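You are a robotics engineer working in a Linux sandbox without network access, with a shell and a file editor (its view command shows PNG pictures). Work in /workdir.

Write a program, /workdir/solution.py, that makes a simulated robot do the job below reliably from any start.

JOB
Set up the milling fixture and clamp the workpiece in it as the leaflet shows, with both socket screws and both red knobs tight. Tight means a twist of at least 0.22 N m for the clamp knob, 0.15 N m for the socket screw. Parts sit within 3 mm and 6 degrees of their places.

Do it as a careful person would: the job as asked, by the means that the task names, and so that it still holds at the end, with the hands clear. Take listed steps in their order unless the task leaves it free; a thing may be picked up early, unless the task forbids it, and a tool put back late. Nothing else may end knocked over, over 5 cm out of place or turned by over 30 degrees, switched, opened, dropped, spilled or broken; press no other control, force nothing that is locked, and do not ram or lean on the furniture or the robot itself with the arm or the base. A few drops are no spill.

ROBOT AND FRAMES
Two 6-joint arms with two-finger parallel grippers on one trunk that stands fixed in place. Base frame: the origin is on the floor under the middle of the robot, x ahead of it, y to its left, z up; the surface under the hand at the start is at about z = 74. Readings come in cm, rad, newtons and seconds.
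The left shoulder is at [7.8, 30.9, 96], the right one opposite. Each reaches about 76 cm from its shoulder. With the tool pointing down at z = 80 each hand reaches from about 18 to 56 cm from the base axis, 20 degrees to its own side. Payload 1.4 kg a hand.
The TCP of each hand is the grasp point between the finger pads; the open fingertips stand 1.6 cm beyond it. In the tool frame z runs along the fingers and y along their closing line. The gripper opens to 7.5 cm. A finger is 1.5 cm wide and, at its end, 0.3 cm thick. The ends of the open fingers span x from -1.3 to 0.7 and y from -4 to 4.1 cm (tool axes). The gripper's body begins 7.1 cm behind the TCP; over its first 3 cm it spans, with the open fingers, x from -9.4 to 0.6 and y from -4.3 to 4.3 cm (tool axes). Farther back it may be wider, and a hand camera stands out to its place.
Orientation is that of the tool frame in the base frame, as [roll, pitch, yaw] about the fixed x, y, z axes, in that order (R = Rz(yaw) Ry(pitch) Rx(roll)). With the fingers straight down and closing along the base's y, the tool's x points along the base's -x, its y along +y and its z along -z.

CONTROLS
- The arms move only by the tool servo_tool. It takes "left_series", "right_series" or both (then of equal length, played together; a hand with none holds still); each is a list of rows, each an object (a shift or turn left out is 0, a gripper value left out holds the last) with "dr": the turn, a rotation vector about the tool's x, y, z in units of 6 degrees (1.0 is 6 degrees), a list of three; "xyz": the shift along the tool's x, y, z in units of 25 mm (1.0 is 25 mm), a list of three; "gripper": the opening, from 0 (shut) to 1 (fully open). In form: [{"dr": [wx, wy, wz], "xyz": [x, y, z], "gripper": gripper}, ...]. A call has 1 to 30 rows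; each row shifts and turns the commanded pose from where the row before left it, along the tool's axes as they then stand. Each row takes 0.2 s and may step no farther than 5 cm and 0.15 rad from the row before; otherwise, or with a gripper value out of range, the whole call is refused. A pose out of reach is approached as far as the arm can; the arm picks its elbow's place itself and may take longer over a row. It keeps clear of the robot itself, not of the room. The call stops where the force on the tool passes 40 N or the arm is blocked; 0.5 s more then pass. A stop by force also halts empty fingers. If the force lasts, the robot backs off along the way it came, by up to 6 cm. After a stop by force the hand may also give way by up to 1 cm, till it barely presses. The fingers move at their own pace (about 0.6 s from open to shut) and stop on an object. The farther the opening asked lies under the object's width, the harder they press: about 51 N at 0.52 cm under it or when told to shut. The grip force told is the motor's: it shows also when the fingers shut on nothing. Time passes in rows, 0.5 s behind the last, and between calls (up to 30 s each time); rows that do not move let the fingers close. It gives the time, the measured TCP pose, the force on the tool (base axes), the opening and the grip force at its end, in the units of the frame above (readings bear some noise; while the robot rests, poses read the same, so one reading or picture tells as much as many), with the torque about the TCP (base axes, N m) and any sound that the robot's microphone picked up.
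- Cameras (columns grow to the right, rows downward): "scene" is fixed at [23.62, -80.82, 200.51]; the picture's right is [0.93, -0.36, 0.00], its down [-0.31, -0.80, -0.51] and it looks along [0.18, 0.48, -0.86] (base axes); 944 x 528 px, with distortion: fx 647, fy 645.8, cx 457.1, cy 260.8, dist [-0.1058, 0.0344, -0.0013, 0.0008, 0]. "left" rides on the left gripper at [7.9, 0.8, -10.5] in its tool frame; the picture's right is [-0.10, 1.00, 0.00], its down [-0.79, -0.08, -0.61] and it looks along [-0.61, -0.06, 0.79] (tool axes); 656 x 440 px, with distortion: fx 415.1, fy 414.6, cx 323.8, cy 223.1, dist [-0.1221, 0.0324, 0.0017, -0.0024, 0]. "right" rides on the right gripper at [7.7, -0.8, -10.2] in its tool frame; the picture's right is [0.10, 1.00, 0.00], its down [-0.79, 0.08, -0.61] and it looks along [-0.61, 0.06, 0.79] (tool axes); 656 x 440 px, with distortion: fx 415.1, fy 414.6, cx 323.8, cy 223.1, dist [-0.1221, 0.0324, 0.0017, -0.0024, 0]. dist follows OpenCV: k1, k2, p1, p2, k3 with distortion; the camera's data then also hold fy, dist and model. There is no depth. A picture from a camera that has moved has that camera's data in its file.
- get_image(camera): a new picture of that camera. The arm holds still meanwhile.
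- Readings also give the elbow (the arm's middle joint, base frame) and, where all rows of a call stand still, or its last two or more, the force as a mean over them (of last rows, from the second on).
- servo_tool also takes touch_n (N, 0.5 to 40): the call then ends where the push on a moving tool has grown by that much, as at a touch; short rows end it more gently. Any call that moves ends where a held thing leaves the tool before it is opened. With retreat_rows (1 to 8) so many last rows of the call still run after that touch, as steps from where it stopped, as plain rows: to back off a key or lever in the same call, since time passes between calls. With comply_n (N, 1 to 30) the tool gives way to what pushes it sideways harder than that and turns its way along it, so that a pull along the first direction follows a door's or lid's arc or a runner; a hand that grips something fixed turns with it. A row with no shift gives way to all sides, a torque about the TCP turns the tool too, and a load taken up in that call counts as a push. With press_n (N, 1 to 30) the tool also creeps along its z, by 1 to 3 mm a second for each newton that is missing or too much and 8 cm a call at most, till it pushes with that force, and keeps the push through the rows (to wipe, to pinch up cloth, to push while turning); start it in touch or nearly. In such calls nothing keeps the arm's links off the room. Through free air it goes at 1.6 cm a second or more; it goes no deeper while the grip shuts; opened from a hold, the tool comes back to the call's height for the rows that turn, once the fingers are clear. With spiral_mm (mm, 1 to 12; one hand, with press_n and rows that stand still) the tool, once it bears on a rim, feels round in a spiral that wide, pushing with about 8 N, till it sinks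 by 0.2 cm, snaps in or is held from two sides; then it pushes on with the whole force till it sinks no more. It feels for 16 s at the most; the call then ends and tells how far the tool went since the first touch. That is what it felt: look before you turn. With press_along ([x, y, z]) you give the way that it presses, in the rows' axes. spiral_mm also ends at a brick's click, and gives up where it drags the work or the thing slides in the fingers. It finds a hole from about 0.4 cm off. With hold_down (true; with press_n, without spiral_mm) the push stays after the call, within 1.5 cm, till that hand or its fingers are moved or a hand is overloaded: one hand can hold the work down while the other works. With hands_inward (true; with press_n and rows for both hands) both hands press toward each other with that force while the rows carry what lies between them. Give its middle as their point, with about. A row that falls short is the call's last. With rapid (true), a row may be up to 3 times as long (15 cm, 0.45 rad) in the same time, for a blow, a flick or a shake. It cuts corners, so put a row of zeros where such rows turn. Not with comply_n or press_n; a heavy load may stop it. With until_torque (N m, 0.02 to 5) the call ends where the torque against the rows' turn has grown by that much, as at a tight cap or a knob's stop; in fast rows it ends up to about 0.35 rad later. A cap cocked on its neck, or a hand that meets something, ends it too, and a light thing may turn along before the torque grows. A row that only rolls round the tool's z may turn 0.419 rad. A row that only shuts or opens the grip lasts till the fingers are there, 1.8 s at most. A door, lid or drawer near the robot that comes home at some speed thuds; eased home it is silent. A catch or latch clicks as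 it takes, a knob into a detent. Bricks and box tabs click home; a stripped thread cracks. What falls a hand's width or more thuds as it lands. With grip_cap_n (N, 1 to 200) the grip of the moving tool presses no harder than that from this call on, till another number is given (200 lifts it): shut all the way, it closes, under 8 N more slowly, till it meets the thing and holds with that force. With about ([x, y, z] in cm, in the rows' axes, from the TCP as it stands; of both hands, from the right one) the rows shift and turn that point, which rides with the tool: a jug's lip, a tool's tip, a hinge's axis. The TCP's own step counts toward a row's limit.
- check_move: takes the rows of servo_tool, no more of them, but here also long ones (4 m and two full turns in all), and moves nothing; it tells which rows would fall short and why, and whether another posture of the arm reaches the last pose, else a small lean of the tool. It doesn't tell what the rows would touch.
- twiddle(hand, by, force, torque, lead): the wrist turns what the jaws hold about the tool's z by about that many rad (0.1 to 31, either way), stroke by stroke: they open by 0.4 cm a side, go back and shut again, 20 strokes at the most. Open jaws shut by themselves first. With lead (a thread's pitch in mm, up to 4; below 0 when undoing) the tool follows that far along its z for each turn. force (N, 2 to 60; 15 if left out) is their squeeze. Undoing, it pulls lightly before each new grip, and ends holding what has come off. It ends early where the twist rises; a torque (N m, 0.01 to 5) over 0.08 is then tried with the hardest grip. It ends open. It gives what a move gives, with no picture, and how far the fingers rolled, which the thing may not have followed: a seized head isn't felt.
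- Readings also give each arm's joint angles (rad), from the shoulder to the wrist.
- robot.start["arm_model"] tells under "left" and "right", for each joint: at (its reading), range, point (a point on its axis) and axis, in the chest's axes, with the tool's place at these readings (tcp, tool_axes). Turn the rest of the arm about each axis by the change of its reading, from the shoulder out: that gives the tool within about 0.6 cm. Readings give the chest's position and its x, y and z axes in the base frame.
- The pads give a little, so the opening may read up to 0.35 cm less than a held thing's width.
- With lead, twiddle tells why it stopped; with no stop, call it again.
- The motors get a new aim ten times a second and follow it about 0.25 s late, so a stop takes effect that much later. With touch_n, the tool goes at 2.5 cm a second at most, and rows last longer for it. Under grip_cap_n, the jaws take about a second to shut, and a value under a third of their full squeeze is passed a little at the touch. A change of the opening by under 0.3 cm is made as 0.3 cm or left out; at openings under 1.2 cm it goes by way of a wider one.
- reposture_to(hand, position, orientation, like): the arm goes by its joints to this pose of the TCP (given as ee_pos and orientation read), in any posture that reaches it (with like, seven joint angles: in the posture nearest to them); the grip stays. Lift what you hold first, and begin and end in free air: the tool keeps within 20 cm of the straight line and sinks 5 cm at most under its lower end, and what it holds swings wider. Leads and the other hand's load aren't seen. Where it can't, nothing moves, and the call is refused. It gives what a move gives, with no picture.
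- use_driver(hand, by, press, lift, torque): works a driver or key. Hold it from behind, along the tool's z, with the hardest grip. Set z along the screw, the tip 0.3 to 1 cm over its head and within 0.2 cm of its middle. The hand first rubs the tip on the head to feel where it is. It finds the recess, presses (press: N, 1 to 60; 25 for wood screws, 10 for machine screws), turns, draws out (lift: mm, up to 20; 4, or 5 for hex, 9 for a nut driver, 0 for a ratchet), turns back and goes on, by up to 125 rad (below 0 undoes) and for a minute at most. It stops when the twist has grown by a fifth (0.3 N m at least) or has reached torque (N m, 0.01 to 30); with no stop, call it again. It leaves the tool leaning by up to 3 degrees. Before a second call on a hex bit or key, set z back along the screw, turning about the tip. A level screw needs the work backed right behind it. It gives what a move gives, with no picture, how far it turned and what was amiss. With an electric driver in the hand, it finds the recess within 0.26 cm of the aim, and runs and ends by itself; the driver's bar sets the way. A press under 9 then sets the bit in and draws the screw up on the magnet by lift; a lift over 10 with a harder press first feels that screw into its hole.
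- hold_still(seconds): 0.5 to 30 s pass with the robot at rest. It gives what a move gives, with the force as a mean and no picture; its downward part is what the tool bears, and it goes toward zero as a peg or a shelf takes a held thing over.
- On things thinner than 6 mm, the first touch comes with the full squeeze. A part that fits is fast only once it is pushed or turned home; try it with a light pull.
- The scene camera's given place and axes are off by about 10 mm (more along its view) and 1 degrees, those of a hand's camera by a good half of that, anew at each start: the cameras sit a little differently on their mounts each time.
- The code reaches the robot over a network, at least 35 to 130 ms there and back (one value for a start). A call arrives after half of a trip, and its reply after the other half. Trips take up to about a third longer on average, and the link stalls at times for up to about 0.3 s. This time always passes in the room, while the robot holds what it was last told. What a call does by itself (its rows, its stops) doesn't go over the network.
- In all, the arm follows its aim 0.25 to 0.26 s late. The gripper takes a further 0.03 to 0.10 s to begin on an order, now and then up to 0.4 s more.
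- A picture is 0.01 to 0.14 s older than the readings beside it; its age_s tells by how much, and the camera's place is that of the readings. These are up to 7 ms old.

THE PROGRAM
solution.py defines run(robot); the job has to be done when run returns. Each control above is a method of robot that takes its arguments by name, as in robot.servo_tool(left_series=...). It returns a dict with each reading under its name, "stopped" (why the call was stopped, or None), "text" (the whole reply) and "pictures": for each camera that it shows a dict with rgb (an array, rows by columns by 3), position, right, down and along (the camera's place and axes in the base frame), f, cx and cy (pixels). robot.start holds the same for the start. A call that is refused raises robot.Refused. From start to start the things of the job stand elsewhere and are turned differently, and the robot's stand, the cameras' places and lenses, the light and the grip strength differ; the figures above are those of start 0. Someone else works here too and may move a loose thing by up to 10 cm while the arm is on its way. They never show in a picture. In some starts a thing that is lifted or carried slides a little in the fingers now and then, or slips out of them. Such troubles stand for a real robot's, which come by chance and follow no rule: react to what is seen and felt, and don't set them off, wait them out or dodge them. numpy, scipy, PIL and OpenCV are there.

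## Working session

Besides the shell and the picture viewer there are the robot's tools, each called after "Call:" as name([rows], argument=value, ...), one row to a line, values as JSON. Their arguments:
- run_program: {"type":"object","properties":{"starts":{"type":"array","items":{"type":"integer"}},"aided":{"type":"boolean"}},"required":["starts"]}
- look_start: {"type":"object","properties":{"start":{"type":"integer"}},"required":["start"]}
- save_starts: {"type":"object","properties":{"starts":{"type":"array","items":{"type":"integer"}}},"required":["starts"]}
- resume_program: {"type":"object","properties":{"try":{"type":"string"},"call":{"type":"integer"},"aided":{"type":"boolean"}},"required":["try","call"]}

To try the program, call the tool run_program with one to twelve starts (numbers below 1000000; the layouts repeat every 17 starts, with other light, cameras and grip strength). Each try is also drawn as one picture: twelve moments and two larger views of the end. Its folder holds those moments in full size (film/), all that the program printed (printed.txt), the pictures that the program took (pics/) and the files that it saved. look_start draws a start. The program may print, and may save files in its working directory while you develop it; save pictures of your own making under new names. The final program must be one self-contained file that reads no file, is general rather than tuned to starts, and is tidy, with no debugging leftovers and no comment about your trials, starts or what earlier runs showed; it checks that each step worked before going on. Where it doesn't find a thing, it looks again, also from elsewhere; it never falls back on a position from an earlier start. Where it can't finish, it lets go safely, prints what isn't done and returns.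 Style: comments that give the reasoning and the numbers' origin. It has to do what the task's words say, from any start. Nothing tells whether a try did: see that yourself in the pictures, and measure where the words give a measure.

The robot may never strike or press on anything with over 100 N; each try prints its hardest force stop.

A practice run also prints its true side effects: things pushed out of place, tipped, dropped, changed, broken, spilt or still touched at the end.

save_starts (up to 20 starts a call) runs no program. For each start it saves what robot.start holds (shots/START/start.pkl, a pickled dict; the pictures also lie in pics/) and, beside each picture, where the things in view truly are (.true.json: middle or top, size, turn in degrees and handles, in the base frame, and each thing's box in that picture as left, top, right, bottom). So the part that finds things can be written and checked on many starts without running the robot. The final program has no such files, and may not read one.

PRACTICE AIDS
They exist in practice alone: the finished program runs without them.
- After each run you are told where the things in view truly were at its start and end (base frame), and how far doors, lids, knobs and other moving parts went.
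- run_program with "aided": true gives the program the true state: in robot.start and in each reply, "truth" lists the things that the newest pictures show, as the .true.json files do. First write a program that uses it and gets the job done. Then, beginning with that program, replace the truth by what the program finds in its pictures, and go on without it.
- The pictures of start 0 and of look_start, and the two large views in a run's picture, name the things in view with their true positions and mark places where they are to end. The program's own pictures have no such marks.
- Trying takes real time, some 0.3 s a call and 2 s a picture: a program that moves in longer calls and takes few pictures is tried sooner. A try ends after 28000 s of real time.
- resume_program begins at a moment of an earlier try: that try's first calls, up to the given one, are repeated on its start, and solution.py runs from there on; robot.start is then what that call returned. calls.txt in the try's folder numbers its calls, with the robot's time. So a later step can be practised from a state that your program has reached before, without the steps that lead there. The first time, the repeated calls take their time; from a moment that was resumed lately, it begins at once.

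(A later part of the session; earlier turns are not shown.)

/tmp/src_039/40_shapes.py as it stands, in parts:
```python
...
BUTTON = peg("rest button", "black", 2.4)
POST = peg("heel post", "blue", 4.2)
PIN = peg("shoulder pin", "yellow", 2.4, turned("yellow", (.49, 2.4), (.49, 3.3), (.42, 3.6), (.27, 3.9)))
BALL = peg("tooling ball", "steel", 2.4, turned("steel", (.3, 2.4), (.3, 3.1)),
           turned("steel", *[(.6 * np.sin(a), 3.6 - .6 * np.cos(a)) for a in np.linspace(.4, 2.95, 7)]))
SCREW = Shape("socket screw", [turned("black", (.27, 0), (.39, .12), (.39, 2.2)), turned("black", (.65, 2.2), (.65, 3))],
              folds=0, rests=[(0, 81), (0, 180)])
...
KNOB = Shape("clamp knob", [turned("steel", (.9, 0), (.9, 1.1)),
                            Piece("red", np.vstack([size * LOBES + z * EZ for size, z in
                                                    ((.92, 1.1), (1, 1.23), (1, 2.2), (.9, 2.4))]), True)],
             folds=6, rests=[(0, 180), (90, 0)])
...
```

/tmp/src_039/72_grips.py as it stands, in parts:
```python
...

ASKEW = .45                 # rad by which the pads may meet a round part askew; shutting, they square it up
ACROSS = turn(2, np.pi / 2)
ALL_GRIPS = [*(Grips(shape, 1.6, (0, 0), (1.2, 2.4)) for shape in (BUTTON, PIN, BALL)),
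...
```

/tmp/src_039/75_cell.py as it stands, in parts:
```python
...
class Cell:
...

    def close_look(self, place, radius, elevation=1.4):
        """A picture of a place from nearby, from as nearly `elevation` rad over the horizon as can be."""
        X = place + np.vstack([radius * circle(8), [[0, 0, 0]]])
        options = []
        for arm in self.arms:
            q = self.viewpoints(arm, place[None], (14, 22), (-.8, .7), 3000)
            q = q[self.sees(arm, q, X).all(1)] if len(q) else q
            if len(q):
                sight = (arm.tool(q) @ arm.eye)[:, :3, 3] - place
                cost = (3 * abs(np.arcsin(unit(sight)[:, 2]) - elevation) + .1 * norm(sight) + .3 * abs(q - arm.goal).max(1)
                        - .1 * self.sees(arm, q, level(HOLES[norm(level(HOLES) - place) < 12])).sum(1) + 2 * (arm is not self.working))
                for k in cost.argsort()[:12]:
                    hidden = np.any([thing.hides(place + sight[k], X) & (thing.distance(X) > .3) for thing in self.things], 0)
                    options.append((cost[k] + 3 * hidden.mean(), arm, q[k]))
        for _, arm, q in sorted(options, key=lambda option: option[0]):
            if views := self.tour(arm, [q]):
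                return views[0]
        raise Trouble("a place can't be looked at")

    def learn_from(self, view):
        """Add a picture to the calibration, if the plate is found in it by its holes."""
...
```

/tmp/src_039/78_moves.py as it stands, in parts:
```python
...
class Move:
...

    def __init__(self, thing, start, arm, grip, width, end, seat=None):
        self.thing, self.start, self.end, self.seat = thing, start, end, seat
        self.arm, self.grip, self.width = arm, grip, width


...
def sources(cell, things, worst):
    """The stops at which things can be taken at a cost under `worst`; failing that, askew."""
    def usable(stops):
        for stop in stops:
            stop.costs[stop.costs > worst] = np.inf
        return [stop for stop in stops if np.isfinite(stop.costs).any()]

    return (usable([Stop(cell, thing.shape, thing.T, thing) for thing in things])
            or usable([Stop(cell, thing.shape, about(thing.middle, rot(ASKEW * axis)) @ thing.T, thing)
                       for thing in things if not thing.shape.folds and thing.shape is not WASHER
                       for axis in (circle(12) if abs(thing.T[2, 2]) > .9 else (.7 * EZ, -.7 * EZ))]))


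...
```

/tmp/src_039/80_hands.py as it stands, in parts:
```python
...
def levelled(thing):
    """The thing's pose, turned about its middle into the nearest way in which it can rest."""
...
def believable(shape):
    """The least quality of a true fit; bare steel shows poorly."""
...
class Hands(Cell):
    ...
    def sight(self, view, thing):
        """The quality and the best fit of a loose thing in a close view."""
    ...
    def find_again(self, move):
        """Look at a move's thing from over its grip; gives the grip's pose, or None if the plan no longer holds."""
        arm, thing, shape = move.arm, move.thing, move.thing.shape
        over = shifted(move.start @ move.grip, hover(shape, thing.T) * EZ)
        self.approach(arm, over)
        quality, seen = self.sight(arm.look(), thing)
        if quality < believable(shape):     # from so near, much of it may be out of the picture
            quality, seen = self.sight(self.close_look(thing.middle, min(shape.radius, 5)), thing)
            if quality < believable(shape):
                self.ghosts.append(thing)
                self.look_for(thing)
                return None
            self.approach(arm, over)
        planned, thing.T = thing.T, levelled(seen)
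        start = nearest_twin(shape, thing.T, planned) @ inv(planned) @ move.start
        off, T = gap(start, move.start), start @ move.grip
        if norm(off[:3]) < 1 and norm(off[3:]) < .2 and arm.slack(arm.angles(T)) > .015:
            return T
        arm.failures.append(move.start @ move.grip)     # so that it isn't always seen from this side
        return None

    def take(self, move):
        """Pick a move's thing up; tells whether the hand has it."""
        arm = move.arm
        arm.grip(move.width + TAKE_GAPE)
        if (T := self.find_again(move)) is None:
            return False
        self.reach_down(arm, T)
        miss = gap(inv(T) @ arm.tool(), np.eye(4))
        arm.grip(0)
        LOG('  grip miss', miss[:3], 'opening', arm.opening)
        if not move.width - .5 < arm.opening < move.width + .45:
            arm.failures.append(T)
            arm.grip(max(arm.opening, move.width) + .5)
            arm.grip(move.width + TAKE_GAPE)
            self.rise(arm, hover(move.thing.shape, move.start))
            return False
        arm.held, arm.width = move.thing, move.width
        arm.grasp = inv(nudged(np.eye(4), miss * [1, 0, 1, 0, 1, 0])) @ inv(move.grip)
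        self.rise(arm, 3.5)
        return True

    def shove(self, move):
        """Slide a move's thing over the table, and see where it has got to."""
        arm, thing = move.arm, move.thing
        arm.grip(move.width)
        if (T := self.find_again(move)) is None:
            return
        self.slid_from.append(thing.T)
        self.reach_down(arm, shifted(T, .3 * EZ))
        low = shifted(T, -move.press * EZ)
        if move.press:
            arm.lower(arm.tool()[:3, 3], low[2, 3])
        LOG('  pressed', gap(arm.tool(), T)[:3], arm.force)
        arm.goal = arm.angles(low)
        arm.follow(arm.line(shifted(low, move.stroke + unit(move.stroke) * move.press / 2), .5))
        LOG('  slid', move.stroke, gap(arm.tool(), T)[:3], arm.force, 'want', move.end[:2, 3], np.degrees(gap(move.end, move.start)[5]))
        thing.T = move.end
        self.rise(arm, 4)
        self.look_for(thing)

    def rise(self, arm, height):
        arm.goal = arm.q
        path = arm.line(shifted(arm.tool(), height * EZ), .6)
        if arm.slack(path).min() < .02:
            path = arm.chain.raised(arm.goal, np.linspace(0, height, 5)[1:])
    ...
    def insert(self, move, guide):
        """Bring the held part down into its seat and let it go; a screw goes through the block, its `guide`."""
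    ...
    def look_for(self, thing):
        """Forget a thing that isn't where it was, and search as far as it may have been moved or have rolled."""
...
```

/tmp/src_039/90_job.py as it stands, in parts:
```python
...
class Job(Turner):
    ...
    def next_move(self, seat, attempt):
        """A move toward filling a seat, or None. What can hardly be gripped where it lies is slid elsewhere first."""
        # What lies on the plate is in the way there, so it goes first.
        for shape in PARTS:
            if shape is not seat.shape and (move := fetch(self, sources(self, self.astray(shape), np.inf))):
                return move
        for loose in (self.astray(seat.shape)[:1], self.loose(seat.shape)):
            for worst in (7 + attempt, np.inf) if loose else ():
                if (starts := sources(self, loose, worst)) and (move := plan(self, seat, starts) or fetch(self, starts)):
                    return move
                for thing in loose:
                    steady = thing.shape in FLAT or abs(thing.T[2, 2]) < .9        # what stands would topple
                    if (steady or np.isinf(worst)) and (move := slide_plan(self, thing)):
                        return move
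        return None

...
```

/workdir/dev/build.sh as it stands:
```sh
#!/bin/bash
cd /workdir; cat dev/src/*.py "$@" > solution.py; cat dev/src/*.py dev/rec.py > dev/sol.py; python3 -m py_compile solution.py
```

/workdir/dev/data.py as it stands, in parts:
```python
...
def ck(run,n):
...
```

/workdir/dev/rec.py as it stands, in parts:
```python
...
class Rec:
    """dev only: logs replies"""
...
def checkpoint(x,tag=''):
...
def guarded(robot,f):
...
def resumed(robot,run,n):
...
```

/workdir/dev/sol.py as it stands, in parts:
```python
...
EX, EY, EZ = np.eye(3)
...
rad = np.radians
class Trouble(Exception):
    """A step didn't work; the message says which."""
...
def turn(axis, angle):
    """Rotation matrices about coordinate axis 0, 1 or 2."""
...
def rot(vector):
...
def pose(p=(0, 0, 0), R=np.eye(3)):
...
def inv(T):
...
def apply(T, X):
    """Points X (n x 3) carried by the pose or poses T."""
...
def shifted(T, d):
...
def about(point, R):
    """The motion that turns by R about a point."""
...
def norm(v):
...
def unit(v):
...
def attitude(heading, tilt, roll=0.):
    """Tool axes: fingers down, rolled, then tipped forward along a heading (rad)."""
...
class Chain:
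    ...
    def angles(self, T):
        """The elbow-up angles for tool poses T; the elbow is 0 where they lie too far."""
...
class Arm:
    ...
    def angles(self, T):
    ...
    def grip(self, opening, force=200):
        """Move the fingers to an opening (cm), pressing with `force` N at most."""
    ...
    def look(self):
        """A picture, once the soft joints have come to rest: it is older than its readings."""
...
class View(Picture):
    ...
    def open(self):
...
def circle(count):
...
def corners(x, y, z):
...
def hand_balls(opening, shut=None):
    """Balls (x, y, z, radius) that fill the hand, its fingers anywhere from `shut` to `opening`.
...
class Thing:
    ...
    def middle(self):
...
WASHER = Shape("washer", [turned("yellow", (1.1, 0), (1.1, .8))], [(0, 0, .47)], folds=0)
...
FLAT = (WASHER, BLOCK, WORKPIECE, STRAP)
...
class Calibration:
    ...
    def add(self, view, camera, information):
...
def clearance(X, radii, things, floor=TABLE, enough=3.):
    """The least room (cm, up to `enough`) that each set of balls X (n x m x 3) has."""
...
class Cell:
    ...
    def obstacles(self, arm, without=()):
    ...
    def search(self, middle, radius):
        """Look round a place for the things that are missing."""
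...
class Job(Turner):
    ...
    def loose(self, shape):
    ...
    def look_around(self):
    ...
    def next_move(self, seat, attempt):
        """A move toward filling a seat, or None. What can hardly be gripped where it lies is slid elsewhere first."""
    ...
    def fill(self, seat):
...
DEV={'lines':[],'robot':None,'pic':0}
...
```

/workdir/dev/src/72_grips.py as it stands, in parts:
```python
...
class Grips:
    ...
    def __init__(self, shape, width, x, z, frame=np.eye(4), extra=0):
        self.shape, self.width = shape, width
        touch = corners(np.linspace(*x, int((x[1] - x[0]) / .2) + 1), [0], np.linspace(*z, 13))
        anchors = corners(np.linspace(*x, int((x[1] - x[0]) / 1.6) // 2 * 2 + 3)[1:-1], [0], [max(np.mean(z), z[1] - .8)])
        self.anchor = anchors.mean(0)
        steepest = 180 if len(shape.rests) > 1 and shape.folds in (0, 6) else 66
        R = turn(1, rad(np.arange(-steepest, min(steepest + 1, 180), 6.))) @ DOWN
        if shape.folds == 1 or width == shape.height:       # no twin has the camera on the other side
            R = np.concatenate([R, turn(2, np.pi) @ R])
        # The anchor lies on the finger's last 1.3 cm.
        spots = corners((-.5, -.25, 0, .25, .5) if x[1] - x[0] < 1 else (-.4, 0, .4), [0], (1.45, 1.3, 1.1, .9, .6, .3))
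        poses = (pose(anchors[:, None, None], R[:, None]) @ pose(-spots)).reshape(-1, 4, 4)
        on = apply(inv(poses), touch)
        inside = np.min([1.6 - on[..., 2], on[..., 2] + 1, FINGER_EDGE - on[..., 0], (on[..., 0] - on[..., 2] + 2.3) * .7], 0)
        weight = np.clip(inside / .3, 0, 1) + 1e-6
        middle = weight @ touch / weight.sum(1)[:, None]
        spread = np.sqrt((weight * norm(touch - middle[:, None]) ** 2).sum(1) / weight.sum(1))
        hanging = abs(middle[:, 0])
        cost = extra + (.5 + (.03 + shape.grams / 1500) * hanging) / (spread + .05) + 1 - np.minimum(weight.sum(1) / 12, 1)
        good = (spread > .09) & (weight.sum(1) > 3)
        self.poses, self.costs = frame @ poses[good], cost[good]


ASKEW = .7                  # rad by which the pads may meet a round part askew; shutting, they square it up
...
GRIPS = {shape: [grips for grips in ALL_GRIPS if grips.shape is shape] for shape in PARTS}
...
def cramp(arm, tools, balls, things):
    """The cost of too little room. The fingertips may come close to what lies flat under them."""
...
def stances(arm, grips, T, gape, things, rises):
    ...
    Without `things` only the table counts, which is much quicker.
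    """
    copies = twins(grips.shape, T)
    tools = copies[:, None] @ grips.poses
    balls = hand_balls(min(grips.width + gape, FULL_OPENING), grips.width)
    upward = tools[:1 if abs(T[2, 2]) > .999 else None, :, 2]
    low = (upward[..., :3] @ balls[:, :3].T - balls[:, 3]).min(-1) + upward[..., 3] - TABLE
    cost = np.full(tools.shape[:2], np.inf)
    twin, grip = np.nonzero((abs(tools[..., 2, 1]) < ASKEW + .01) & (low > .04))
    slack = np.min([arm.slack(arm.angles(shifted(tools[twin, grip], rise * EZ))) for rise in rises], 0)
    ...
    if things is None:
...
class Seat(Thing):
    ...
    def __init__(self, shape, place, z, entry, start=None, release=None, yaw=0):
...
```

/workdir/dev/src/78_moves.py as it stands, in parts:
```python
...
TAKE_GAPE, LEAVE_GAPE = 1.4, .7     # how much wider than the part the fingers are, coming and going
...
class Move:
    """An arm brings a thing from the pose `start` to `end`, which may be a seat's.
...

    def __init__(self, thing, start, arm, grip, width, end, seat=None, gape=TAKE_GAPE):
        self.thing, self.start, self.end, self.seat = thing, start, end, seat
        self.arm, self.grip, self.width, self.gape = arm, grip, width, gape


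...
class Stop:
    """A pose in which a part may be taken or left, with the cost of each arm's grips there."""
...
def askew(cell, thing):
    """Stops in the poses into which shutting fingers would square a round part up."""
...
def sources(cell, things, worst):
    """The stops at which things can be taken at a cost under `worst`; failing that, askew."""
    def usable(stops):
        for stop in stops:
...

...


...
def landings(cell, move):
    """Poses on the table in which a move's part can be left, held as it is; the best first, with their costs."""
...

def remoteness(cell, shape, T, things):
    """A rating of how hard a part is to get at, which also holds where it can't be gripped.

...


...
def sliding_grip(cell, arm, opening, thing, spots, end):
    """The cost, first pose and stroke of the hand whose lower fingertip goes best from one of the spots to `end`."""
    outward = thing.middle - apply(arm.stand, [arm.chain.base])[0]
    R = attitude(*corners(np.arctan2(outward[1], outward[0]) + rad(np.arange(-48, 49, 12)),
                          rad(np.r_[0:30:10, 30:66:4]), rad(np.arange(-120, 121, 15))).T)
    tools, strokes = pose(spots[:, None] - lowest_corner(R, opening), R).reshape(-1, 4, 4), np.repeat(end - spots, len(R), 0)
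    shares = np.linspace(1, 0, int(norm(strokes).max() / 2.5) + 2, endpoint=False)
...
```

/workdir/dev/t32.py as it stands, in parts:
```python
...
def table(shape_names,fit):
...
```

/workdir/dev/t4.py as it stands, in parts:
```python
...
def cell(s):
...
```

```bash
cd /workdir; cp /tmp/src_039/72_grips.py /tmp/src_039/78_moves.py dev/src/; python3 - <<'E'
import sys; sys.path.insert(0,'dev'); from ed import *
sub('72_grips.py',
"ASKEW = .45                 # rad by which the pads may meet a round part askew; shutting, they square it up\n","",
"(abs(tools[..., 2, 1]) < ASKEW + .01)","(abs(tools[..., 2, 1]) < .46)",
"""        steepest = 180 if len""","""        self.top = z[1]
        steepest = 180 if len""")
sub('78_moves.py',
"""    def __init__(self, thing, start, arm, grip, width, end, seat=None):
        self.thing, self.start, self.end, self.seat = thing, start, end, seat
        self.arm, self.grip, self.width = arm, grip, width
""","""    def __init__(self, thing, start, arm, grip, width, end, seat=None, gape=TAKE_GAPE):
        self.thing, self.start, self.end, self.seat = thing, start, end, seat
        self.arm, self.grip, self.width, self.gape = arm, grip, width, gape
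""",
'''    """The stops at which things can be taken at a cost under `worst`; failing that, askew."""
''','''    """The stops at which things can be taken at a cost under `worst`.

    Failing that, the pads may meet a round one that lies 18 degrees askew; shutting, they square it up.
    """
''',
"""            or usable([Stop(cell, thing.shape, about(thing.middle, rot(ASKEW * axis)) @ thing.T, thing)
                       for thing in things if not thing.shape.folds and thing.shape is not WASHER
                       for axis in (circle(12) if abs(thing.T[2, 2]) > .9 else (.7 * EZ, -.7 * EZ))]))
""","""            or usable([Stop(cell, thing.shape, about(thing.middle, turn(2, rad(angle))) @ thing.T, thing)
                       for thing in things if not thing.shape.folds and abs(thing.T[2, 2]) < .9 for angle in (18, -18)]))
""",
"def remoteness(",'''def leanings(arm, place):
    """Tool axes for a hand that works at a place: upright or leaning outward, and rolled either way."""
    outward = place - apply(arm.stand, [arm.chain.base])[0]
    return attitude(*corners(np.arctan2(outward[1], outward[0]) + rad(np.arange(-48, 49, 12)),
                             rad(np.r_[0:30:10, 30:66:4]), rad(np.arange(-120, 121, 15))).T)


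def snatch(cell, thing):
    """A move that fetches a standing peg from beyond the reach of a square grip, or None.

    A hand that is rolled can lean farther before its body meets the table. Its fingers then
    come down slanting, and so wider open, and tip the peg by up to 40 degrees as they shut.
    """
    grips, gape, options = GRIPS[thing.shape][0], 2.4, []
    collar, balls = apply(thing.T, [[0, 0, grips.top - .2]])[0], hand_balls(grips.width + gape)
    for arm in cell.arms:
        R = leanings(arm, collar)
        tools = pose(collar - R[..., 2], R)
        slack, slant = arm.slack(arm.angles(tools)), abs(R[:, 2, 1])
        for k in np.nonzero((slack > .04) & (slant < .65))[0]:
            way = shifted(tools[k], np.outer(np.arange(0, 5, .5), EZ))
            cost = .12 / slack[k] + 3 * slant[k] + cramp(arm, way, balls, cell.obstacles(arm, [thing])).max()
            if np.isfinite(cost) and clearance(apply(way, balls[:, :3]), balls[:, 3], [thing]).min() > .25:
                tipped = about(collar, rot(unit(np.cross(EZ, R[k, :, 1])) * -np.arcsin(R[k, 2, 1]))) @ thing.T
                options.append((cost, Move(thing, tipped, arm, inv(tipped) @ tools[k], grips.width, None, gape=gape)))
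    for _, move in sorted(options, key=lambda option: option[0])[:5]:
        for _, move.end in landings(cell, move)[:1]:
            DEV['plan'] = 'snatch %.1f' % min(o[0] for o in options)
            return move
    return None


def remoteness(''',
"""    outward = thing.middle - apply(arm.stand, [arm.chain.base])[0]
    R = attitude(*corners(np.arctan2(outward[1], outward[0]) + rad(np.arange(-48, 49, 12)),
                          rad(np.r_[0:30:10, 30:66:4]), rad(np.arange(-120, 121, 15))).T)
    tools, strokes""","""    R = leanings(arm, thing.middle)
    tools, strokes""")
sub('90_job.py',
"""                    steady = thing.shape in FLAT or abs(thing.T[2, 2]) < .9        # what stands would topple
""","""                    steady = thing.shape in FLAT or abs(thing.T[2, 2]) < .9        # what stands would topple
                    if np.isinf(worst) and thing.shape in PEGS and thing.T[2, 2] > .9 and (move := snatch(self, thing)):
                        return move
""")
sub('80_hands.py',
"        arm.grip(move.width + TAKE_GAPE)\n        if (T :=","        arm.grip(move.width + move.gape)\n        if (T :=",
"            arm.grip(move.width + TAKE_GAPE)\n            self.rise","            arm.grip(move.width + move.gape)\n            self.rise")
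E
grep -n "^FLAT\|^PARTS\|^PEGS" dev/src/*.py; grep -n "ASKEW" dev/src/*.py
```

```text
dev/src/40_shapes.py:218:FLAT = (WASHER, BLOCK, WORKPIECE, STRAP)
dev/src/40_shapes.py:219:PARTS = (*FLAT, BUTTON, POST, PIN, BALL, SCREW, KNOB)
```

```bash
cd /workdir; cat > dev/t40.py <<'E'
import glob,re,numpy as np
rows=[]
for f in glob.glob('runs/03[5-9]_*/dev.txt'):
    for l in open(f):
        m=re.search(r'sight (.*?) (left|right) .* q \[\s*([-\d.]+).*ERR\[(.*?)\]',l)
        if m:
            e=np.linalg.norm([float(x) for x in m[4].split()]); rows.append((m[1],float(m[3]),e,f[5:-8],l.split('#')[-1].strip()))
print(len(rows))
for r in sorted(rows,key=lambda r:r[1]):
    if (r[1]<.5 and (r[0] not in('tooling ball','workpiece') or r[1]<.36) and r[1]>.22) or (r[2]>.9 and r[1]>.22): print('%s %.2f e%.1f %s #%s'%r,end=' | ')
E
python3 dev/t40.py; sed -n 1,136p dev/src/60_find.py
```

```text
573
socket screw 0.26 e4.5 038_start37 #23 | shoulder pin 0.26 e0.2 039_start48 #32 | socket screw 0.26 e1.5 038_start40 #40 | setting block 0.29 e11.2 039_start49 #39 | socket screw 0.37 e0.1 039_start51 #77 | socket screw 0.38 e1.6 038_start43 #103 | socket screw 0.43 e3.9 037_start40 #23 | socket screw 0.44 e2.9 037_start40 #24 | socket screw 0.45 e0.5 036_start42 #132 | shoulder pin 0.45 e0.1 039_start48 #27 | shoulder pin 0.45 e0.1 039_start48 #28 | shoulder pin 0.47 e0.1 039_start48 #29 | shoulder pin 0.48 e0.1 039_start48 #30 | socket screw 0.49 e0.2 038_start45 #38 | shoulder pin 0.49 e0.3 039_start48 #33 | socket screw 0.49 e1.3 038_start40 #18 | socket screw 0.52 e1.3 036_start42 #19 | socket screw 0.60 e2.9 036_start42 #106 | socket screw 0.60 e1.5 036_start42 #128 | setting block 0.61 e2.7 039_start51 #19 | setting block 0.61 e2.7 039_start51 #20 | socket screw 0.65 e44.3 038_start38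 #40 | socket screw 0.66 e38.5 037_start34 #12 | socket screw 0.67 e9.4 038_start37 #49 | socket screw 0.67 e3.7 038_start38 #18 | socket screw 0.67 e42.9 039_start54 #48 | socket screw 0.68 e3.7 038_start38 #55 | socket screw 0.68 e3.7 039_start54 #30 | socket screw 0.68 e0.9 036_start42 #35 | socket screw 0.68 e27.2 037_start36 #6 | socket screw 0.72 e37.2 038_start45 #100 | socket screw 0.72 e2.7 037_start38 #18 | socket screw 0.72 e12.2 037_start35 #8 | socket screw 0.72 e1.0 036_start42 #28 | socket screw 0.72 e0.9 036_start42 #29 | socket screw 0.73 e9.4 039_start54 #40 | socket screw 0.73 e27.4 037_start41 #13 | socket screw 0.73 e1.2 036_start42 #130 | socket screw 0.74 e7.4 037_start34 #28 | socket screw 0.74 e1.0 036_start42 #20 | socket screw 0.75 e48.6 038_start38 #49 | socket screw 0.75 e15.2 038_start38 #60 | socket screw 0.75 e38.6 037_start34 #14 | socket screw 0.75 e18.0 037_start34 #16 | socket screw 0.76 e17.8 037_start34 #30 | socket screw 0.77 e15.5 038_start38 #23 | socket screw 0.77 e22.1 037_start39 #43 | socket screw 0.78 e29.3 038_start38 #12 | socket screw 0.78 e17.2 039_start51 #81 | socket screw 0.78 e46.5 036_start42 #43 | socket screw 0.78 e36.2 036_start42 #47 | socket screw 0.78 e36.4 036_start42 #62 | socket screw 0.78 e40.2 038_start40 #21 | socket screw 0.79 e22.6 038_start37 #7 | socket screw 0.79 e22.7 039_start54 #15 | socket screw 0.79 e15.1 039_start49 #97 | socket screw 0.79 e29.6 037_start36 #8 | socket screw 0.80 e9.7 038_start42 #28 | socket screw 0.80 e51.4 039_start52 #8 | socket screw 0.81 e22.6 036_start37 #8 | socket screw 0.82 e9.8 038_start42 #64 | socket screw 0.83 e9.9 038_start42 #49 | # --------------------------------------------------------------------------- finding things on the table

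TABLE_MIDDLE, TABLE_HALF = np.array([8., 0]), np.array([27.5, 65])      # the part of it that the arms reach
EXPECTED = {PLUG_BLOCK: 1, KEY_BLOCK: 1, KEY: 1, KNOB: 2, POST: 2, BLOCK: 1, PIN: 2, WASHER: 2,
            STRAP: 2, BUTTON: 2, SCREW: 2, WORKPIECE: 1, BALL: 1}


def table_colour(views):
    """The commonest colour where the table must be, beside the plate."""
    spots = corners(np.arange(-15, 20, 1.), np.r_[-60:-18, 18:60], [TABLE])
    return np.median(np.vstack([sample(view.image, view.project(spots[view.shows(spots)])) for view in views]), axis=0)


def find_leaflet(views):
    """The leaflet's foot is a straight line with bare table before it and none behind."""
    frame = pose([32, 0, TABLE])
    patches = [Patch(view, frame, (24, 55), .5) for view in views]
    seen = sum(patch.open for patch in patches)
    bare = sum(patch.open & coloured(patch.image, patch.view.arm.table, "table") for patch in patches)
    table = np.where(seen > 0, np.where(bare > .3 * seen, 1, -1), 0).astype(np.float32)
    behind, before = corners((.5, 2, 4, 6), np.arange(-20, 21), [0]), corners((-.7, -1.5, -3), np.arange(-20, 21), [0])
    beside = corners((0, 1, 2, 3), (-24, -23, -22, 22, 23, 24), [0])
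    T = pose(corners(np.arange(16, 44, .5), np.arange(-24, 25, 1.5), [TABLE])[:, None], turn(2, rad(np.arange(-40, 41, 2))))
    pixel = lambda X: (X - frame[:3, 3])[..., :2] * [2, -2] + (patches[0].size - 1) / 2
    value = lambda X: sum(sample(table, pixel(T[..., :3, :] @ [*point, 1])) for point in X)
    score = value(before) + value(beside) - value(behind)
    return Thing(LEAFLET, T[np.unravel_index(score.argmax(), score.shape)])


def unexplained(view, colour, known):
    """The pixels of a colour, and those that no known thing accounts for.

    A dropped part may lie on one of the large things, and shows there unless it has their colour.
    """
    mask = coloured(view.image, view.arm.table, colour) & view.open
    bases = [thing for thing in known if thing.shape in (PLATE, WORKPIECE, PLUG_BLOCK, KEY_BLOCK) and colour not in ("steel", "wood")]
    for base in bases:
        if colour == "black" and (under := (view.covered([base]) > 0) & view.open).any():
            light = view.image.mean(2)
            mask &= (view.covered([base], 4) == 0) | (light < .5 * np.median(light[under]))
    rings = [Thing(RING, pose(level(hole))) for hole in HOLES]
    clear = view.covered([thing for thing in known if thing not in bases] + rings, 4) == 0
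    mask = cv2.morphologyEx((mask & clear).view(np.uint8), cv2.MORPH_OPEN, np.ones((3, 3), np.uint8))
    return cv2.dilate(mask, np.ones((5, 5), np.uint8)), clear


def candidates(views, colour, known, middle, half, heights):
    """Places where most views show the colour and no known thing accounts for it; largest first."""
    loose = [unexplained(view, colour, known) for view in views]
    found = []
    for z in heights:
        votes = voters = 0
        for view, (mask, clear) in zip(views, loose):
            patch = Patch(view, pose(level(middle, z)), half, .25)
            patch.fine = 1
            weight = patch.open * patch.redrawn(clear) / norm(view.camera[:3, 3] - patch.on_level(
                np.dstack(np.meshgrid(*map(np.arange, patch.size))), z)) ** 2
            votes, voters = votes + weight * patch.redrawn(mask), voters + weight
        _, _, stats, middles = cv2.connectedComponentsWithStats((votes > .6 * voters + 1e-4).view(np.uint8))
        found += [(area / 16, patch.place(*at)) for area, at in zip(stats[1:, 4], middles[1:]) if area > 5]
    kept = []
    for area, place in sorted(found, key=lambda x: -x[0]):
        if all(norm((place - other)[:2]) > 1 + .4 * np.sqrt(size) for size, other in kept):
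            kept.append((area, place))
    return kept


def best_views(views, place, radius, known, count=3):
    """The nearest views that show all round a place."""
    X = place + np.vstack([radius * circle(8), radius / 2 * circle(4), [[0, 0, 0], EZ]])
    rated = []
    for view in views:
        eye = view.camera[:3, 3]
        shown = view.shows(X)
        if shown.mean() > .4 and unit(eye - place)[2] > .4:
            for thing in known:
                shown &= ~thing.hides(eye, X) | (thing.distance(X) < 0)
            rated.append((shown.mean() ** 4 / norm(eye - place), view))
    rated.sort(key=lambda x: -x[0])
    return [view for rating, view in rated[:count] if rating > .3 * rated[0][0]]


def support(place, known):
    """The heights at which something over a place may rest."""
    heights = {TABLE}
    for thing in known:
        for piece in thing.shape.pieces:
            if not piece.turned and thing.T[2, 2] > .99 and thing.shape is not LEAFLET:
                top = thing.T[2, 3] + piece.points[:, 2].max()
                if piece.distance(apply(inv(thing.T), [np.r_[place[:2], top - .1]]))[0] < .9:
                    heights.add(round(top, 1))
    return sorted(heights)


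def identify(views, shapes, place, area, known):
    """The best fit of each shape, on each support, that could be what is seen at a place; the best one first."""
    fits = []
    for shape in shapes:
        own = best_views(views, place, shape.radius * .8, known)
        if own and .025 < area / shape.radius ** 2 < 8:
            for z in [TABLE + .5] if shape is KEY else support(place, known) if shape.radius < 6 else [TABLE]:
                poses = [shape.resting(R, level(place[:2], z)) for R in shape.attitudes()]
                fits.append(best_match(own, shape, poses, .6 + .5 * shape.radius, known))
    return sorted(fits, key=lambda fit: -fit[0])


def overlap(a, b):
    """Whether two things would take up much the same room."""
    return (b.distance(.7 * apply(a.T, a.shape.skin) + .3 * a.middle) < .1).mean() > .45


def survey(views, known, middle, half, ghosts=()):
    """The things that are still missing, as far as the views show them in a part of the table.

    The large and the bright are taken first, and explain their pixels. `ghosts` are earlier
    finds that a close look didn't bear out; the same one isn't believed a third time.
    """
    missing = {shape: count - sum(thing.shape is shape for thing in known) for shape, count in EXPECTED.items()}
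    known, found = list(known), []
    for colour in ("wood", "red", "blue", "yellow", "black", "steel"):
        shapes = [shape for shape in EXPECTED if shape.colour == colour and missing[shape] > 0]
        heights = (TABLE + .6, TABLE + 1.9, TABLE + 3) + (TABLE + 9.6,) * (KEY in shapes)
        for area, place in candidates(views, colour, known, middle, half, heights) if shapes else ():
            if all(thing.distance(place[None])[0] > .2 for _, thing in found):
                fits = identify(views, [shape for shape in shapes if (shape is KEY) == (place[2] > 5)], place, area, known)
                fits = [(score, thing) for score, thing in fits if score > (.33 if colour == "steel" else .4)
                        and not any(overlap(thing, other) for other in known)
                        and sum(ghost.shape is thing.shape and overlap(thing, ghost) for ghost in ghosts) < 2]
                if fits:
                    found.append(fits[0])
                    known.append(fits[0][1])
    found.sort(key=lambda fit: -fit[0])
    LOG('survey', ' '.join(f'{t.shape.name[-5:]}:{x:.2f}' + (str(t.middle[:2].round(1)) if len(found) < 5 or x < .45 else '') for x, t in found))
    return [thing for shape, count in missing.items() for thing in [thing for _, thing in found if thing.shape is shape][:count]]
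```

```bash
cd /workdir; python3 - <<'E'
import sys; sys.path.insert(0,'dev'); from ed import *
sub('40_shapes.py',"PARTS = (*FLAT, BUTTON, POST, PIN, BALL, SCREW, KNOB)","PEGS = (BUTTON, POST, PIN, BALL)\nPARTS = (*FLAT, *PEGS, SCREW, KNOB)")
sub('75_cell.py',
"""    def close_look(self, place, radius, elevation=1.4):
""","""    def close_look(self, place, radius, elevation=1.4, distances=(14, 22)):
""",
"place[None], (14, 22), (-.8, .7), 3000)","place[None], distances, (-.8, .7), 3000)",
"""                return views[0]
        raise Trouble("a place""","""                return views[0]
        if distances[1] < 40:
            return self.close_look(place, radius, elevation, np.add(distances, 8))
        raise Trouble("a place""")
sub('80_hands.py',
"""            if quality < believable(shape):
                self.ghosts""","""            if quality < .8 * believable(shape):
                self.ghosts""",
"""        self.rise(arm, 4)
        self.look_for(thing)
""","""        self.rise(arm, 4)
        quality, seen = self.sight(arm.look(), thing)
        if quality > believable(thing.shape) and thing.shape.radius < 3:
            thing.T = levelled(seen)
        else:
            self.look_for(thing)
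""")
E
cat > dev/e17.py <<'E'
def run(robot):
    robot,c=resumed(robot,*eval(open('/workdir/dev/from.txt').read()))
    def job():
        seat=[s for s in c.seats if not s.part][0]; c.fill(seat); checkpoint(c,'end')
    guarded(robot,job)
E
echo "('039_start48',884)" > dev/from.txt
dev/build.sh dev/rec.py dev/e17.py; cat > dev/t39.py <<'E'
from data import *
import time
c=ck('039_start48',884)
t=c.loose(PIN)[0]; t0=time.time()
m=c.next_move([s for s in c.seats if not s.part][0],0); print(time.time()-t0,DEV['plan'])
T=m.start@m.grip
print(m.arm.side,'lean %.0f inc %.0f slack %.2f'%(np.degrees(np.arccos(-T[2,2])),np.degrees(np.arcsin(T[2,1])),m.arm.slack(m.arm.angles(T))),inv(m.grip).round(2),m.end.round(2),sep='\n')
E
python3 dev/t39.py; grep -n "def fit_in_hand" -A42 dev/src/55_fit.py
```

```text
11.272770643234253 slide 32.9
left
lean 62 inc -62 slack 0.02
[[-0.26 -0.97 -0.   -2.44]
 [-0.45  0.12 -0.88  4.27]
 [ 0.85 -0.23 -0.47  1.19]
 [ 0.    0.    0.    1.  ]]
[[ 1.   -0.    0.   20.48]
 [ 0.    1.    0.   20.94]
 [ 0.    0.    1.   -2.  ]
 [ 0.    0.    0.    1.  ]]
187:def fit_in_hand(view, shape, grasp, others=()):
188-    """Where a part sits between the fingers; the pads leave it only their own plane to move in.
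189-
190-    Gives the share of its edges that agree, and its pose in the tool frame.
191-    """
192-    tool = view.tool
193-    whole, shown = (shown_edges(view, Thing(shape, tool @ grasp), things)[3].sum() for things in ((), others))
194-    if shown < max(.4 * whole, 115):        # a few edges fit anywhere; a screw seen end on has about 75 px
195-        return 0, grasp
196-    x, y, z = tool[:3, :3].T
197-    pivot = tool[:3, 3] + z
198-    across = np.cross(y, unit(pivot - view.camera[:3, 3]))
199-    field = cv2.GaussianBlur(edge_field(view.image, view.arm.table) * view.open[..., None], (0, 0), 1)
200-    freedom = np.zeros((6, 5))
201-    freedom[:3, :3], freedom[3:, 3], freedom[3:, 4] = np.c_[.15 * x, .03 * y, .15 * z], .05 * y, .005 * z
202-    steps, fits = np.arange(-.8, .81, .04), []
203-    for angle in rad(np.arange(-30, 31, 5)):
204-        thing = Thing(shape, about(pivot, rot(y * angle)) @ tool @ grasp)
205-        X, _, normals, length = shown_edges(view, thing, others)
206-        found = (sample(field, view.project(X + steps[:, None, None] * across)) * doubled(normals)).sum(2)
207-        score = found @ length / (length.sum() + 10) * (1 - .4 * abs(steps))
208-        thing.T = shifted(thing.T, steps[score.argmax()] * across)
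209-        fits.append((score.max() * (1 - .5 * abs(angle)), angle, thing))
210-    rated = []
211-    for _, angle, thing in sorted(fits, key=lambda fit: -fit[0] - (abs(fit[1]) < .01))[:4]:
212-        share = fit_edges(view, thing, freedom, (5, 4, 4, 3, 3, 2, 2, 2), others)
213-        change = gap(thing.T, tool @ grasp)
214-        # Parts seldom tip in the fingers.
215-        doubt = .15 * (norm(change[3:]) > .07) + .3 * norm(change[3:]) + .05 * norm(change[:3])
216-        rated.append((share - doubt, share, inv(tool) @ thing.T))
217-    return max(rated, key=lambda fit: fit[0])[1:]
218-
219-
```

```bash
cd /workdir; cat > dev/t39.py <<'E'
from data import *
c=ck('039_start48',884)
thing=c.loose(PIN)[0]; cell=c
grips, gape, options = GRIPS[thing.shape][0], 2.4, []
collar, balls = apply(thing.T, [[0, 0, grips.top - .2]])[0], hand_balls(grips.width + gape)
for arm in cell.arms:
    R = leanings(arm, collar)
    tools = pose(collar - R[..., 2], R)
    slack, slant = arm.slack(arm.angles(tools)), abs(R[:, 2, 1])
    for k in np.nonzero((slack > .04) & (slant < .65))[0]:
        way = shifted(tools[k], np.outer(np.arange(0, 5, .5), EZ))
        cr=cramp(arm, way, balls, cell.obstacles(arm, [thing])).max()
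        if np.isfinite(cr):
          tipped = about(collar, rot(unit(np.cross(EZ, R[k, :, 1])) * -np.arcsin(R[k, 2, 1]))) @ thing.T
          m=Move(thing, tipped, arm, inv(tipped) @ tools[k], grips.width, None, gape=gape)
          print(arm.side,slack[k].round(2),slant[k].round(2),cr.round(2),clearance(apply(way, balls[:, :3]), balls[:, 3], [thing]).min().round(2), m.grip[2,:3], [round(x[0],1) for x in landings(cell,m)[:1]])
E
python3 dev/t39.py
```

```text
right 0.05 0.6 0.69 0.18 [-0.75 -0.   -0.66] [np.float64(6.0)]
right 0.12 0.62 3.91 0.14 [-0.8  0.  -0.6] [np.float64(6.0)]
right 0.09 0.62 3.91 0.14 [-0.8 -0.  -0.6] [np.float64(6.0)]
left 0.04 0.62 3.91 0.14 [-0.8  0.  -0.6] [np.float64(5.0)]
left 0.05 0.62 3.91 0.14 [-0.8  0.  -0.6] [np.float64(5.0)]
```

```bash
cd /workdir; python3 - <<'E'
import sys; sys.path.insert(0,'dev'); from ed import *
cut('78_moves.py','def leanings(','def remoteness(','''def leanings(arm, place, leans, rolls):
    """Tool axes for a hand that works at a place, leaning outward and rolled by so many degrees."""
    outward = place - apply(arm.stand, [arm.chain.base])[0]
    return attitude(*corners(np.arctan2(outward[1], outward[0]) + rad(np.arange(-48, 49, 12)), rad(leans), rad(rolls)).T)


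def snatch(cell, thing):
    """A move that fetches a standing peg from beyond the reach of a square grip, or None.

    A hand that is rolled can lean farther before its body meets the table. Its fingers then
    come down slanting, and so wider open, and tip the peg by up to 40 degrees as they shut.
    """
    grips, gape, options = GRIPS[thing.shape][0], 2.4, []
    collar, balls = apply(thing.T, [[0, 0, grips.top - .2]])[0], hand_balls(grips.width + gape)
    for arm, x in itertools.product(cell.arms, (0, .3)):
        R = leanings(arm, collar, np.arange(50, 67, 2), np.arange(-60, 61, 3))
        tools = pose(collar - R @ [x, 0, 1], R)
        slack, slant = arm.slack(arm.angles(tools)), abs(R[:, 2, 1])
        for k in np.nonzero((slack > .04) & (slant < .65))[0]:
            way = shifted(tools[k], np.outer(np.arange(0, 5, .5), EZ))
            cost = .12 / slack[k] + 3 * slant[k] + cramp(arm, way, balls, cell.obstacles(arm, [thing])).max()
            if np.isfinite(cost) and (room := clearance(apply(way, balls[:, :3]), balls[:, 3], [thing]).min()) > .1:
                tipped = about(collar, rot(unit(np.cross(R[k, :, 1], EZ)) * np.arcsin(R[k, 2, 1]))) @ thing.T
                options.append((cost + .4 / room, Move(thing, tipped, arm, inv(tipped) @ tools[k], grips.width, None, gape=gape)))
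    for _, move in sorted(options, key=lambda option: option[0])[:5]:
        for _, move.end in landings(cell, move)[:1]:
            DEV['plan'] = 'snatch %.1f' % min(o[0] for o in options)
            return move
    return None


''')
sub('78_moves.py',"R = leanings(arm, thing.middle)","R = leanings(arm, thing.middle, np.r_[0:30:10, 30:66:4], np.arange(-120, 121, 15))")
E
dev/build.sh dev/rec.py dev/e17.py; cat > dev/t39.py <<'E'
from data import *
import time
c=ck('039_start48',884)
t=c.loose(PIN)[0]; t0=time.time()
m=c.next_move([s for s in c.seats if not s.part][0],0); print(time.time()-t0,DEV['plan'])
T=m.start@m.grip; balls=hand_balls(4)
way = shifted(T, np.outer(np.arange(0, 5, .5), EZ))
print(m.arm.side,'lean %.0f inc %.0f slack %.2f'%(np.degrees(np.arccos(-T[2,2])),np.degrees(np.arcsin(T[2,1])),m.arm.slack(m.arm.angles(T))),clearance(apply(way, balls[:, :3]), balls[:, 3], [t]).min(),inv(m.grip).round(2)[:3],m.end.round(2)[:3],sep='\n')
E
python3 dev/t39.py
```

```text
2.465355396270752 snatch 4.7
right
lean 60 inc -38 slack 0.08
0.3466523081762487
[[-0.31 -0.55 -0.77  2.  ]
 [-0.87  0.49  0.    0.  ]
 [ 0.38  0.67 -0.63  2.39]]
[[  0.87   0.5    0.    -1.  ]
 [ -0.5    0.87   0.   -23.  ]
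 [  0.     0.     1.    -2.  ]]
```

```bash
cd /workdir; cat > dev/e18.py <<'E'
def run(robot):
    robot=Rec(robot); c=Job(robot)
    def job():
        c.look_around()
        pins=sorted(c.loose(PIN),key=lambda t:t.middle[0]); c.seats[3].part=pins[0]
        checkpoint(c,'far'); c.fill(c.seats[4]); checkpoint(c,'end')
    guarded(robot,job)
E
dev/build.sh dev/rec.py dev/e18.py
```

```text
(no output)
```

Call:
run_program(starts=[14,31,48,65], aided=true)

```text
start 14: the program ran to its end; ended at 352 s after 191 calls; force stops 0; side effects: none; picture: runs/040_start14/film.png
truly, at the start (base frame, cm): rest button middle [55.7, 19.4, 75.2], turned -25.0 degrees; rest button middle [40.8, 3.4, 75.2], turned 159.0 degrees; shoulder pin middle [36.8, 4.9, 75.9], turned 180.0 degrees; shoulder pin middle [72.2, -3.0, 75.9], turned -116.0 degrees; heel post middle [42.3, -11.5, 76.1], turned -60.0 degrees; heel post middle [66.9, 23.1, 76.1], turned 36.0 degrees; tooling ball middle [67.0, -8.9, 76.1], turned 107.0 degrees; aluminum workpiece middle [58.7, 13.2, 74.9], turned -172.0 degrees; strap clamp middle [42.7, -34.8, 74.6], turned -88.0 degrees; strap clamp middle [54.2, -58.8, 74.6], turned 29.0 degrees; thick washer middle [37.6, -15.8, 74.4], turned -159.0 degrees; setting block middle [42.5, -24.2, 74.8], turned -96.0 degrees; clamp knob middle [46.0, -49.9, 75.2], turned -90.0 degrees; clamp knob middle [54.7, -48.1, 75.2], turned -116.0 degrees; socket screw middle [50.7, -37.4, 74.5], turned -79.0 degrees; socket screw middle [42.5, -44.5, 74.5], turned -170.0 degrees
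truly, at the end (base frame, cm): rest button middle [55.7, 19.4, 75.2], turned -25.0 degrees; rest button middle [40.8, 3.4, 75.2], turned 159.0 degrees; shoulder pin middle [36.8, 4.9, 75.9], turned 180.0 degrees; shoulder pin middle [50.2, -13.8, 76.7], turned -110.0 degrees; heel post middle [42.3, -11.5, 76.1], turned -60.0 degrees; heel post middle [66.9, 23.1, 76.1], turned 36.0 degrees; tooling ball middle [67.0, -8.9, 76.1], turned 107.0 degrees; aluminum workpiece middle [58.7, 13.2, 74.9], turned -172.0 degrees; strap clamp middle [42.7, -34.8, 74.6], turned -88.0 degrees; thick washer middle [36.5, -57.3, 74.4], turned -139.0 degrees; strap clamp middle [54.2, -58.8, 74.6], turned 29.0 degrees; thick washer middle [37.6, -15.8, 74.4], turned -159.0 degrees; setting block middle [42.5, -24.2, 74.8], turned -96.0 degrees; socket screw middle [42.5, -44.5, 74.5], turned -170.0 degrees; key block middle [64.9, -36.0, 75.5], turned -105.0 degrees; yellow hex key middle [63.6, -40.9, 79.5], turned -15.0 degrees

start 31: the program ran to its end; ended at 476 s after 280 calls; force stops 0; side effects: none; picture: runs/040_start31/film.png
truly, at the start (base frame, cm): rest button middle [55.7, 19.4, 75.2], turned -25.0 degrees; rest button middle [40.8, 3.4, 75.2], turned 159.0 degrees; shoulder pin middle [36.8, 4.9, 75.9], turned 180.0 degrees; shoulder pin middle [72.2, -3.0, 75.9], turned -116.0 degrees; heel post middle [42.3, -11.5, 76.1], turned -60.0 degrees; heel post middle [66.9, 23.1, 76.1], turned 36.0 degrees; tooling ball middle [67.0, -8.9, 76.1], turned 107.0 degrees; aluminum workpiece middle [58.7, 13.2, 74.9], turned -172.0 degrees; strap clamp middle [42.7, -34.8, 74.6], turned -88.0 degrees; strap clamp middle [54.2, -58.8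, 74.6], turned 29.0 degrees; thick washer middle [37.6, -15.8, 74.4], turned -159.0 degrees; setting block middle [42.5, -24.2, 74.8], turned -96.0 degrees; clamp knob middle [46.0, -49.9, 75.2], turned -90.0 degrees; clamp knob middle [54.7, -48.1, 75.2], turned -116.0 degrees; socket screw middle [50.7, -37.4, 74.5], turned -79.0 degrees; socket screw middle [42.5, -44.5, 74.5], turned -170.0 degrees
truly, at the end (base frame, cm): rest button middle [55.7, 19.4, 75.2], turned -25.0 degrees; rest button middle [40.8, 3.4, 75.2], turned 159.0 degrees; shoulder pin middle [36.8, 4.9, 75.9], turned 180.0 degrees; shoulder pin middle [43.1, -9.8, 74.8], turned 0.0 degrees; heel post middle [42.2, -11.6, 76.1], turned -62.0 degrees; heel post middle [66.9, 23.1, 76.1], turned 36.0 degrees; tooling ball middle [67.0, -8.9, 76.1], turned 107.0 degrees; aluminum workpiece middle [58.7, 13.2, 74.9], turned -172.0 degrees; strap clamp middle [42.7, -34.8, 74.6], turned -88.0 degrees; thick washer middle [36.5, -57.3, 74.4], turned -139.0 degrees; strap clamp middle [54.2, -58.8, 74.6], turned 29.0 degrees; thick washer middle [37.6, -15.8, 74.4], turned -159.0 degrees; setting block middle [42.6, -23.8, 74.8], turned -96.0 degrees; clamp knob middle [46.0, -49.9, 75.2], turned -90.0 degrees; clamp knob middle [54.7, -48.1, 75.2], turned -116.0 degrees; socket screw middle [50.7, -37.4, 74.5], turned -79.0 degrees

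start 48: the program ran to its end; ended at 326 s after 189 calls; force stops 0; side effects: none; picture: runs/040_start48/film.png
truly, at the start (base frame, cm): rest button middle [55.7, 19.4, 75.2], turned -25.0 degrees; rest button middle [40.8, 3.4, 75.2], turned 159.0 degrees; shoulder pin middle [72.2, -3.0, 75.9], turned -116.0 degrees; heel post middle [42.3, -11.5, 76.1], turned -60.0 degrees; heel post middle [66.9, 23.1, 76.1], turned 36.0 degrees; tooling ball middle [67.0, -8.9, 76.1], turned 107.0 degrees; aluminum workpiece middle [58.7, 13.2, 74.9], turned -172.0 degrees; strap clamp middle [42.7, -34.8, 74.6], turned -88.0 degrees; thick washer middle [36.5, -57.3, 74.4], turned -139.0 degrees; strap clamp middle [54.2, -58.8, 74.6], turned 29.0 degrees; thick washer middle [37.6, -15.8, 74.4], turned -159.0 degrees; setting block middle [42.5, -24.2, 74.8], turned -96.0 degrees; clamp knob middle [46.0, -49.9, 75.2], turned -90.0 degrees; clamp knob middle [54.7, -48.1, 75.2], turned -116.0 degrees; socket screw middle [50.7, -37.4, 74.5], turned -79.0 degrees; socket screw middle [42.5, -44.5, 74.5], turned -170.0 degrees
truly, at the end (base frame, cm): rest button middle [55.7, 19.4, 75.2], turned -25.0 degrees; rest button middle [40.8, 3.4, 75.2], turned 159.0 degrees; shoulder pin middle [36.8, 4.9, 75.9], turned 180.0 degrees; shoulder pin middle [50.2, -13.8, 76.7], turned -107.0 degrees; heel post middle [42.3, -11.5, 76.1], turned -60.0 degrees; heel post middle [66.9, 23.1, 76.1], turned 36.0 degrees; tooling ball middle [67.0, -8.9, 76.1], turned 107.0 degrees; aluminum workpiece middle [58.7, 13.2, 74.9], turned -172.0 degrees; strap clamp middle [42.7, -34.8, 74.6], turned -88.0 degrees; thick washer middle [36.5, -57.3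, 74.4], turned -139.0 degrees; strap clamp middle [54.2, -58.8, 74.6], turned 29.0 degrees; thick washer middle [37.6, -15.8, 74.4], turned -159.0 degrees; setting block middle [42.5, -24.2, 74.8], turned -96.0 degrees; clamp knob middle [46.0, -49.9, 75.2], turned -90.0 degrees; clamp knob middle [54.7, -48.1, 75.2], turned -116.0 degrees; socket screw middle [50.7, -37.4, 74.5], turned -79.0 degrees

start 65: the program ran to its end; ended at 342 s after 192 calls; force stops 0; side effects: none; picture: runs/040_start65/film.png
truly, at the start (base frame, cm): rest button middle [55.7, 19.4, 75.2], turned -25.0 degrees; rest button middle [40.8, 3.4, 75.2], turned 159.0 degrees; shoulder pin middle [36.8, 4.9, 75.9], turned 180.0 degrees; shoulder pin middle [72.2, -3.0, 75.9], turned -116.0 degrees; heel post middle [42.3, -11.5, 76.1], turned -60.0 degrees; heel post middle [66.9, 23.1, 76.1], turned 36.0 degrees; tooling ball middle [67.0, -8.9, 76.1], turned 107.0 degrees; aluminum workpiece middle [58.7, 13.2, 74.9], turned -172.0 degrees; strap clamp middle [42.7, -34.8, 74.6], turned -88.0 degrees; thick washer middle [36.5, -57.3, 74.4], turned -139.0 degrees; strap clamp middle [54.2, -58.8, 74.6], turned 29.0 degrees; thick washer middle [37.6, -15.8, 74.4], turned -159.0 degrees; setting block middle [42.5, -24.2, 74.8], turned -96.0 degrees; clamp knob middle [46.0, -49.9, 75.2], turned -90.0 degrees; clamp knob middle [54.7, -48.1, 75.2], turned -116.0 degrees; socket screw middle [50.7, -37.4, 74.5], turned -79.0 degrees
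truly, at the end (base frame, cm): rest button middle [55.7, 19.4, 75.2], turned -25.0 degrees; rest button middle [40.8, 3.4, 75.2], turned 159.0 degrees; shoulder pin middle [36.8, 4.9, 75.9], turned 180.0 degrees; shoulder pin middle [50.2, -13.8, 76.7], turned -112.0 degrees; heel post middle [42.3, -11.5, 76.1], turned -60.0 degrees; heel post middle [66.9, 23.1, 76.1], turned 36.0 degrees; tooling ball middle [67.0, -8.9, 76.1], turned 107.0 degrees; aluminum workpiece middle [58.7, 13.2, 74.9], turned -172.0 degrees; strap clamp middle [42.7, -34.8, 74.6], turned -88.0 degrees; thick washer middle [36.5, -57.3, 74.4], turned -139.0 degrees; strap clamp middle [54.2, -58.8, 74.6], turned 29.0 degrees; thick washer middle [37.6, -15.8, 74.4], turned -159.0 degrees; setting block middle [42.5, -24.2, 74.8], turned -96.0 degrees; socket screw middle [42.5, -44.5, 74.5], turned -170.0 degrees; key block middle [64.9, -36.0, 75.5], turned -105.0 degrees; yellow hex key middle [63.6, -40.9, 79.5], turned -15.0 degrees
```

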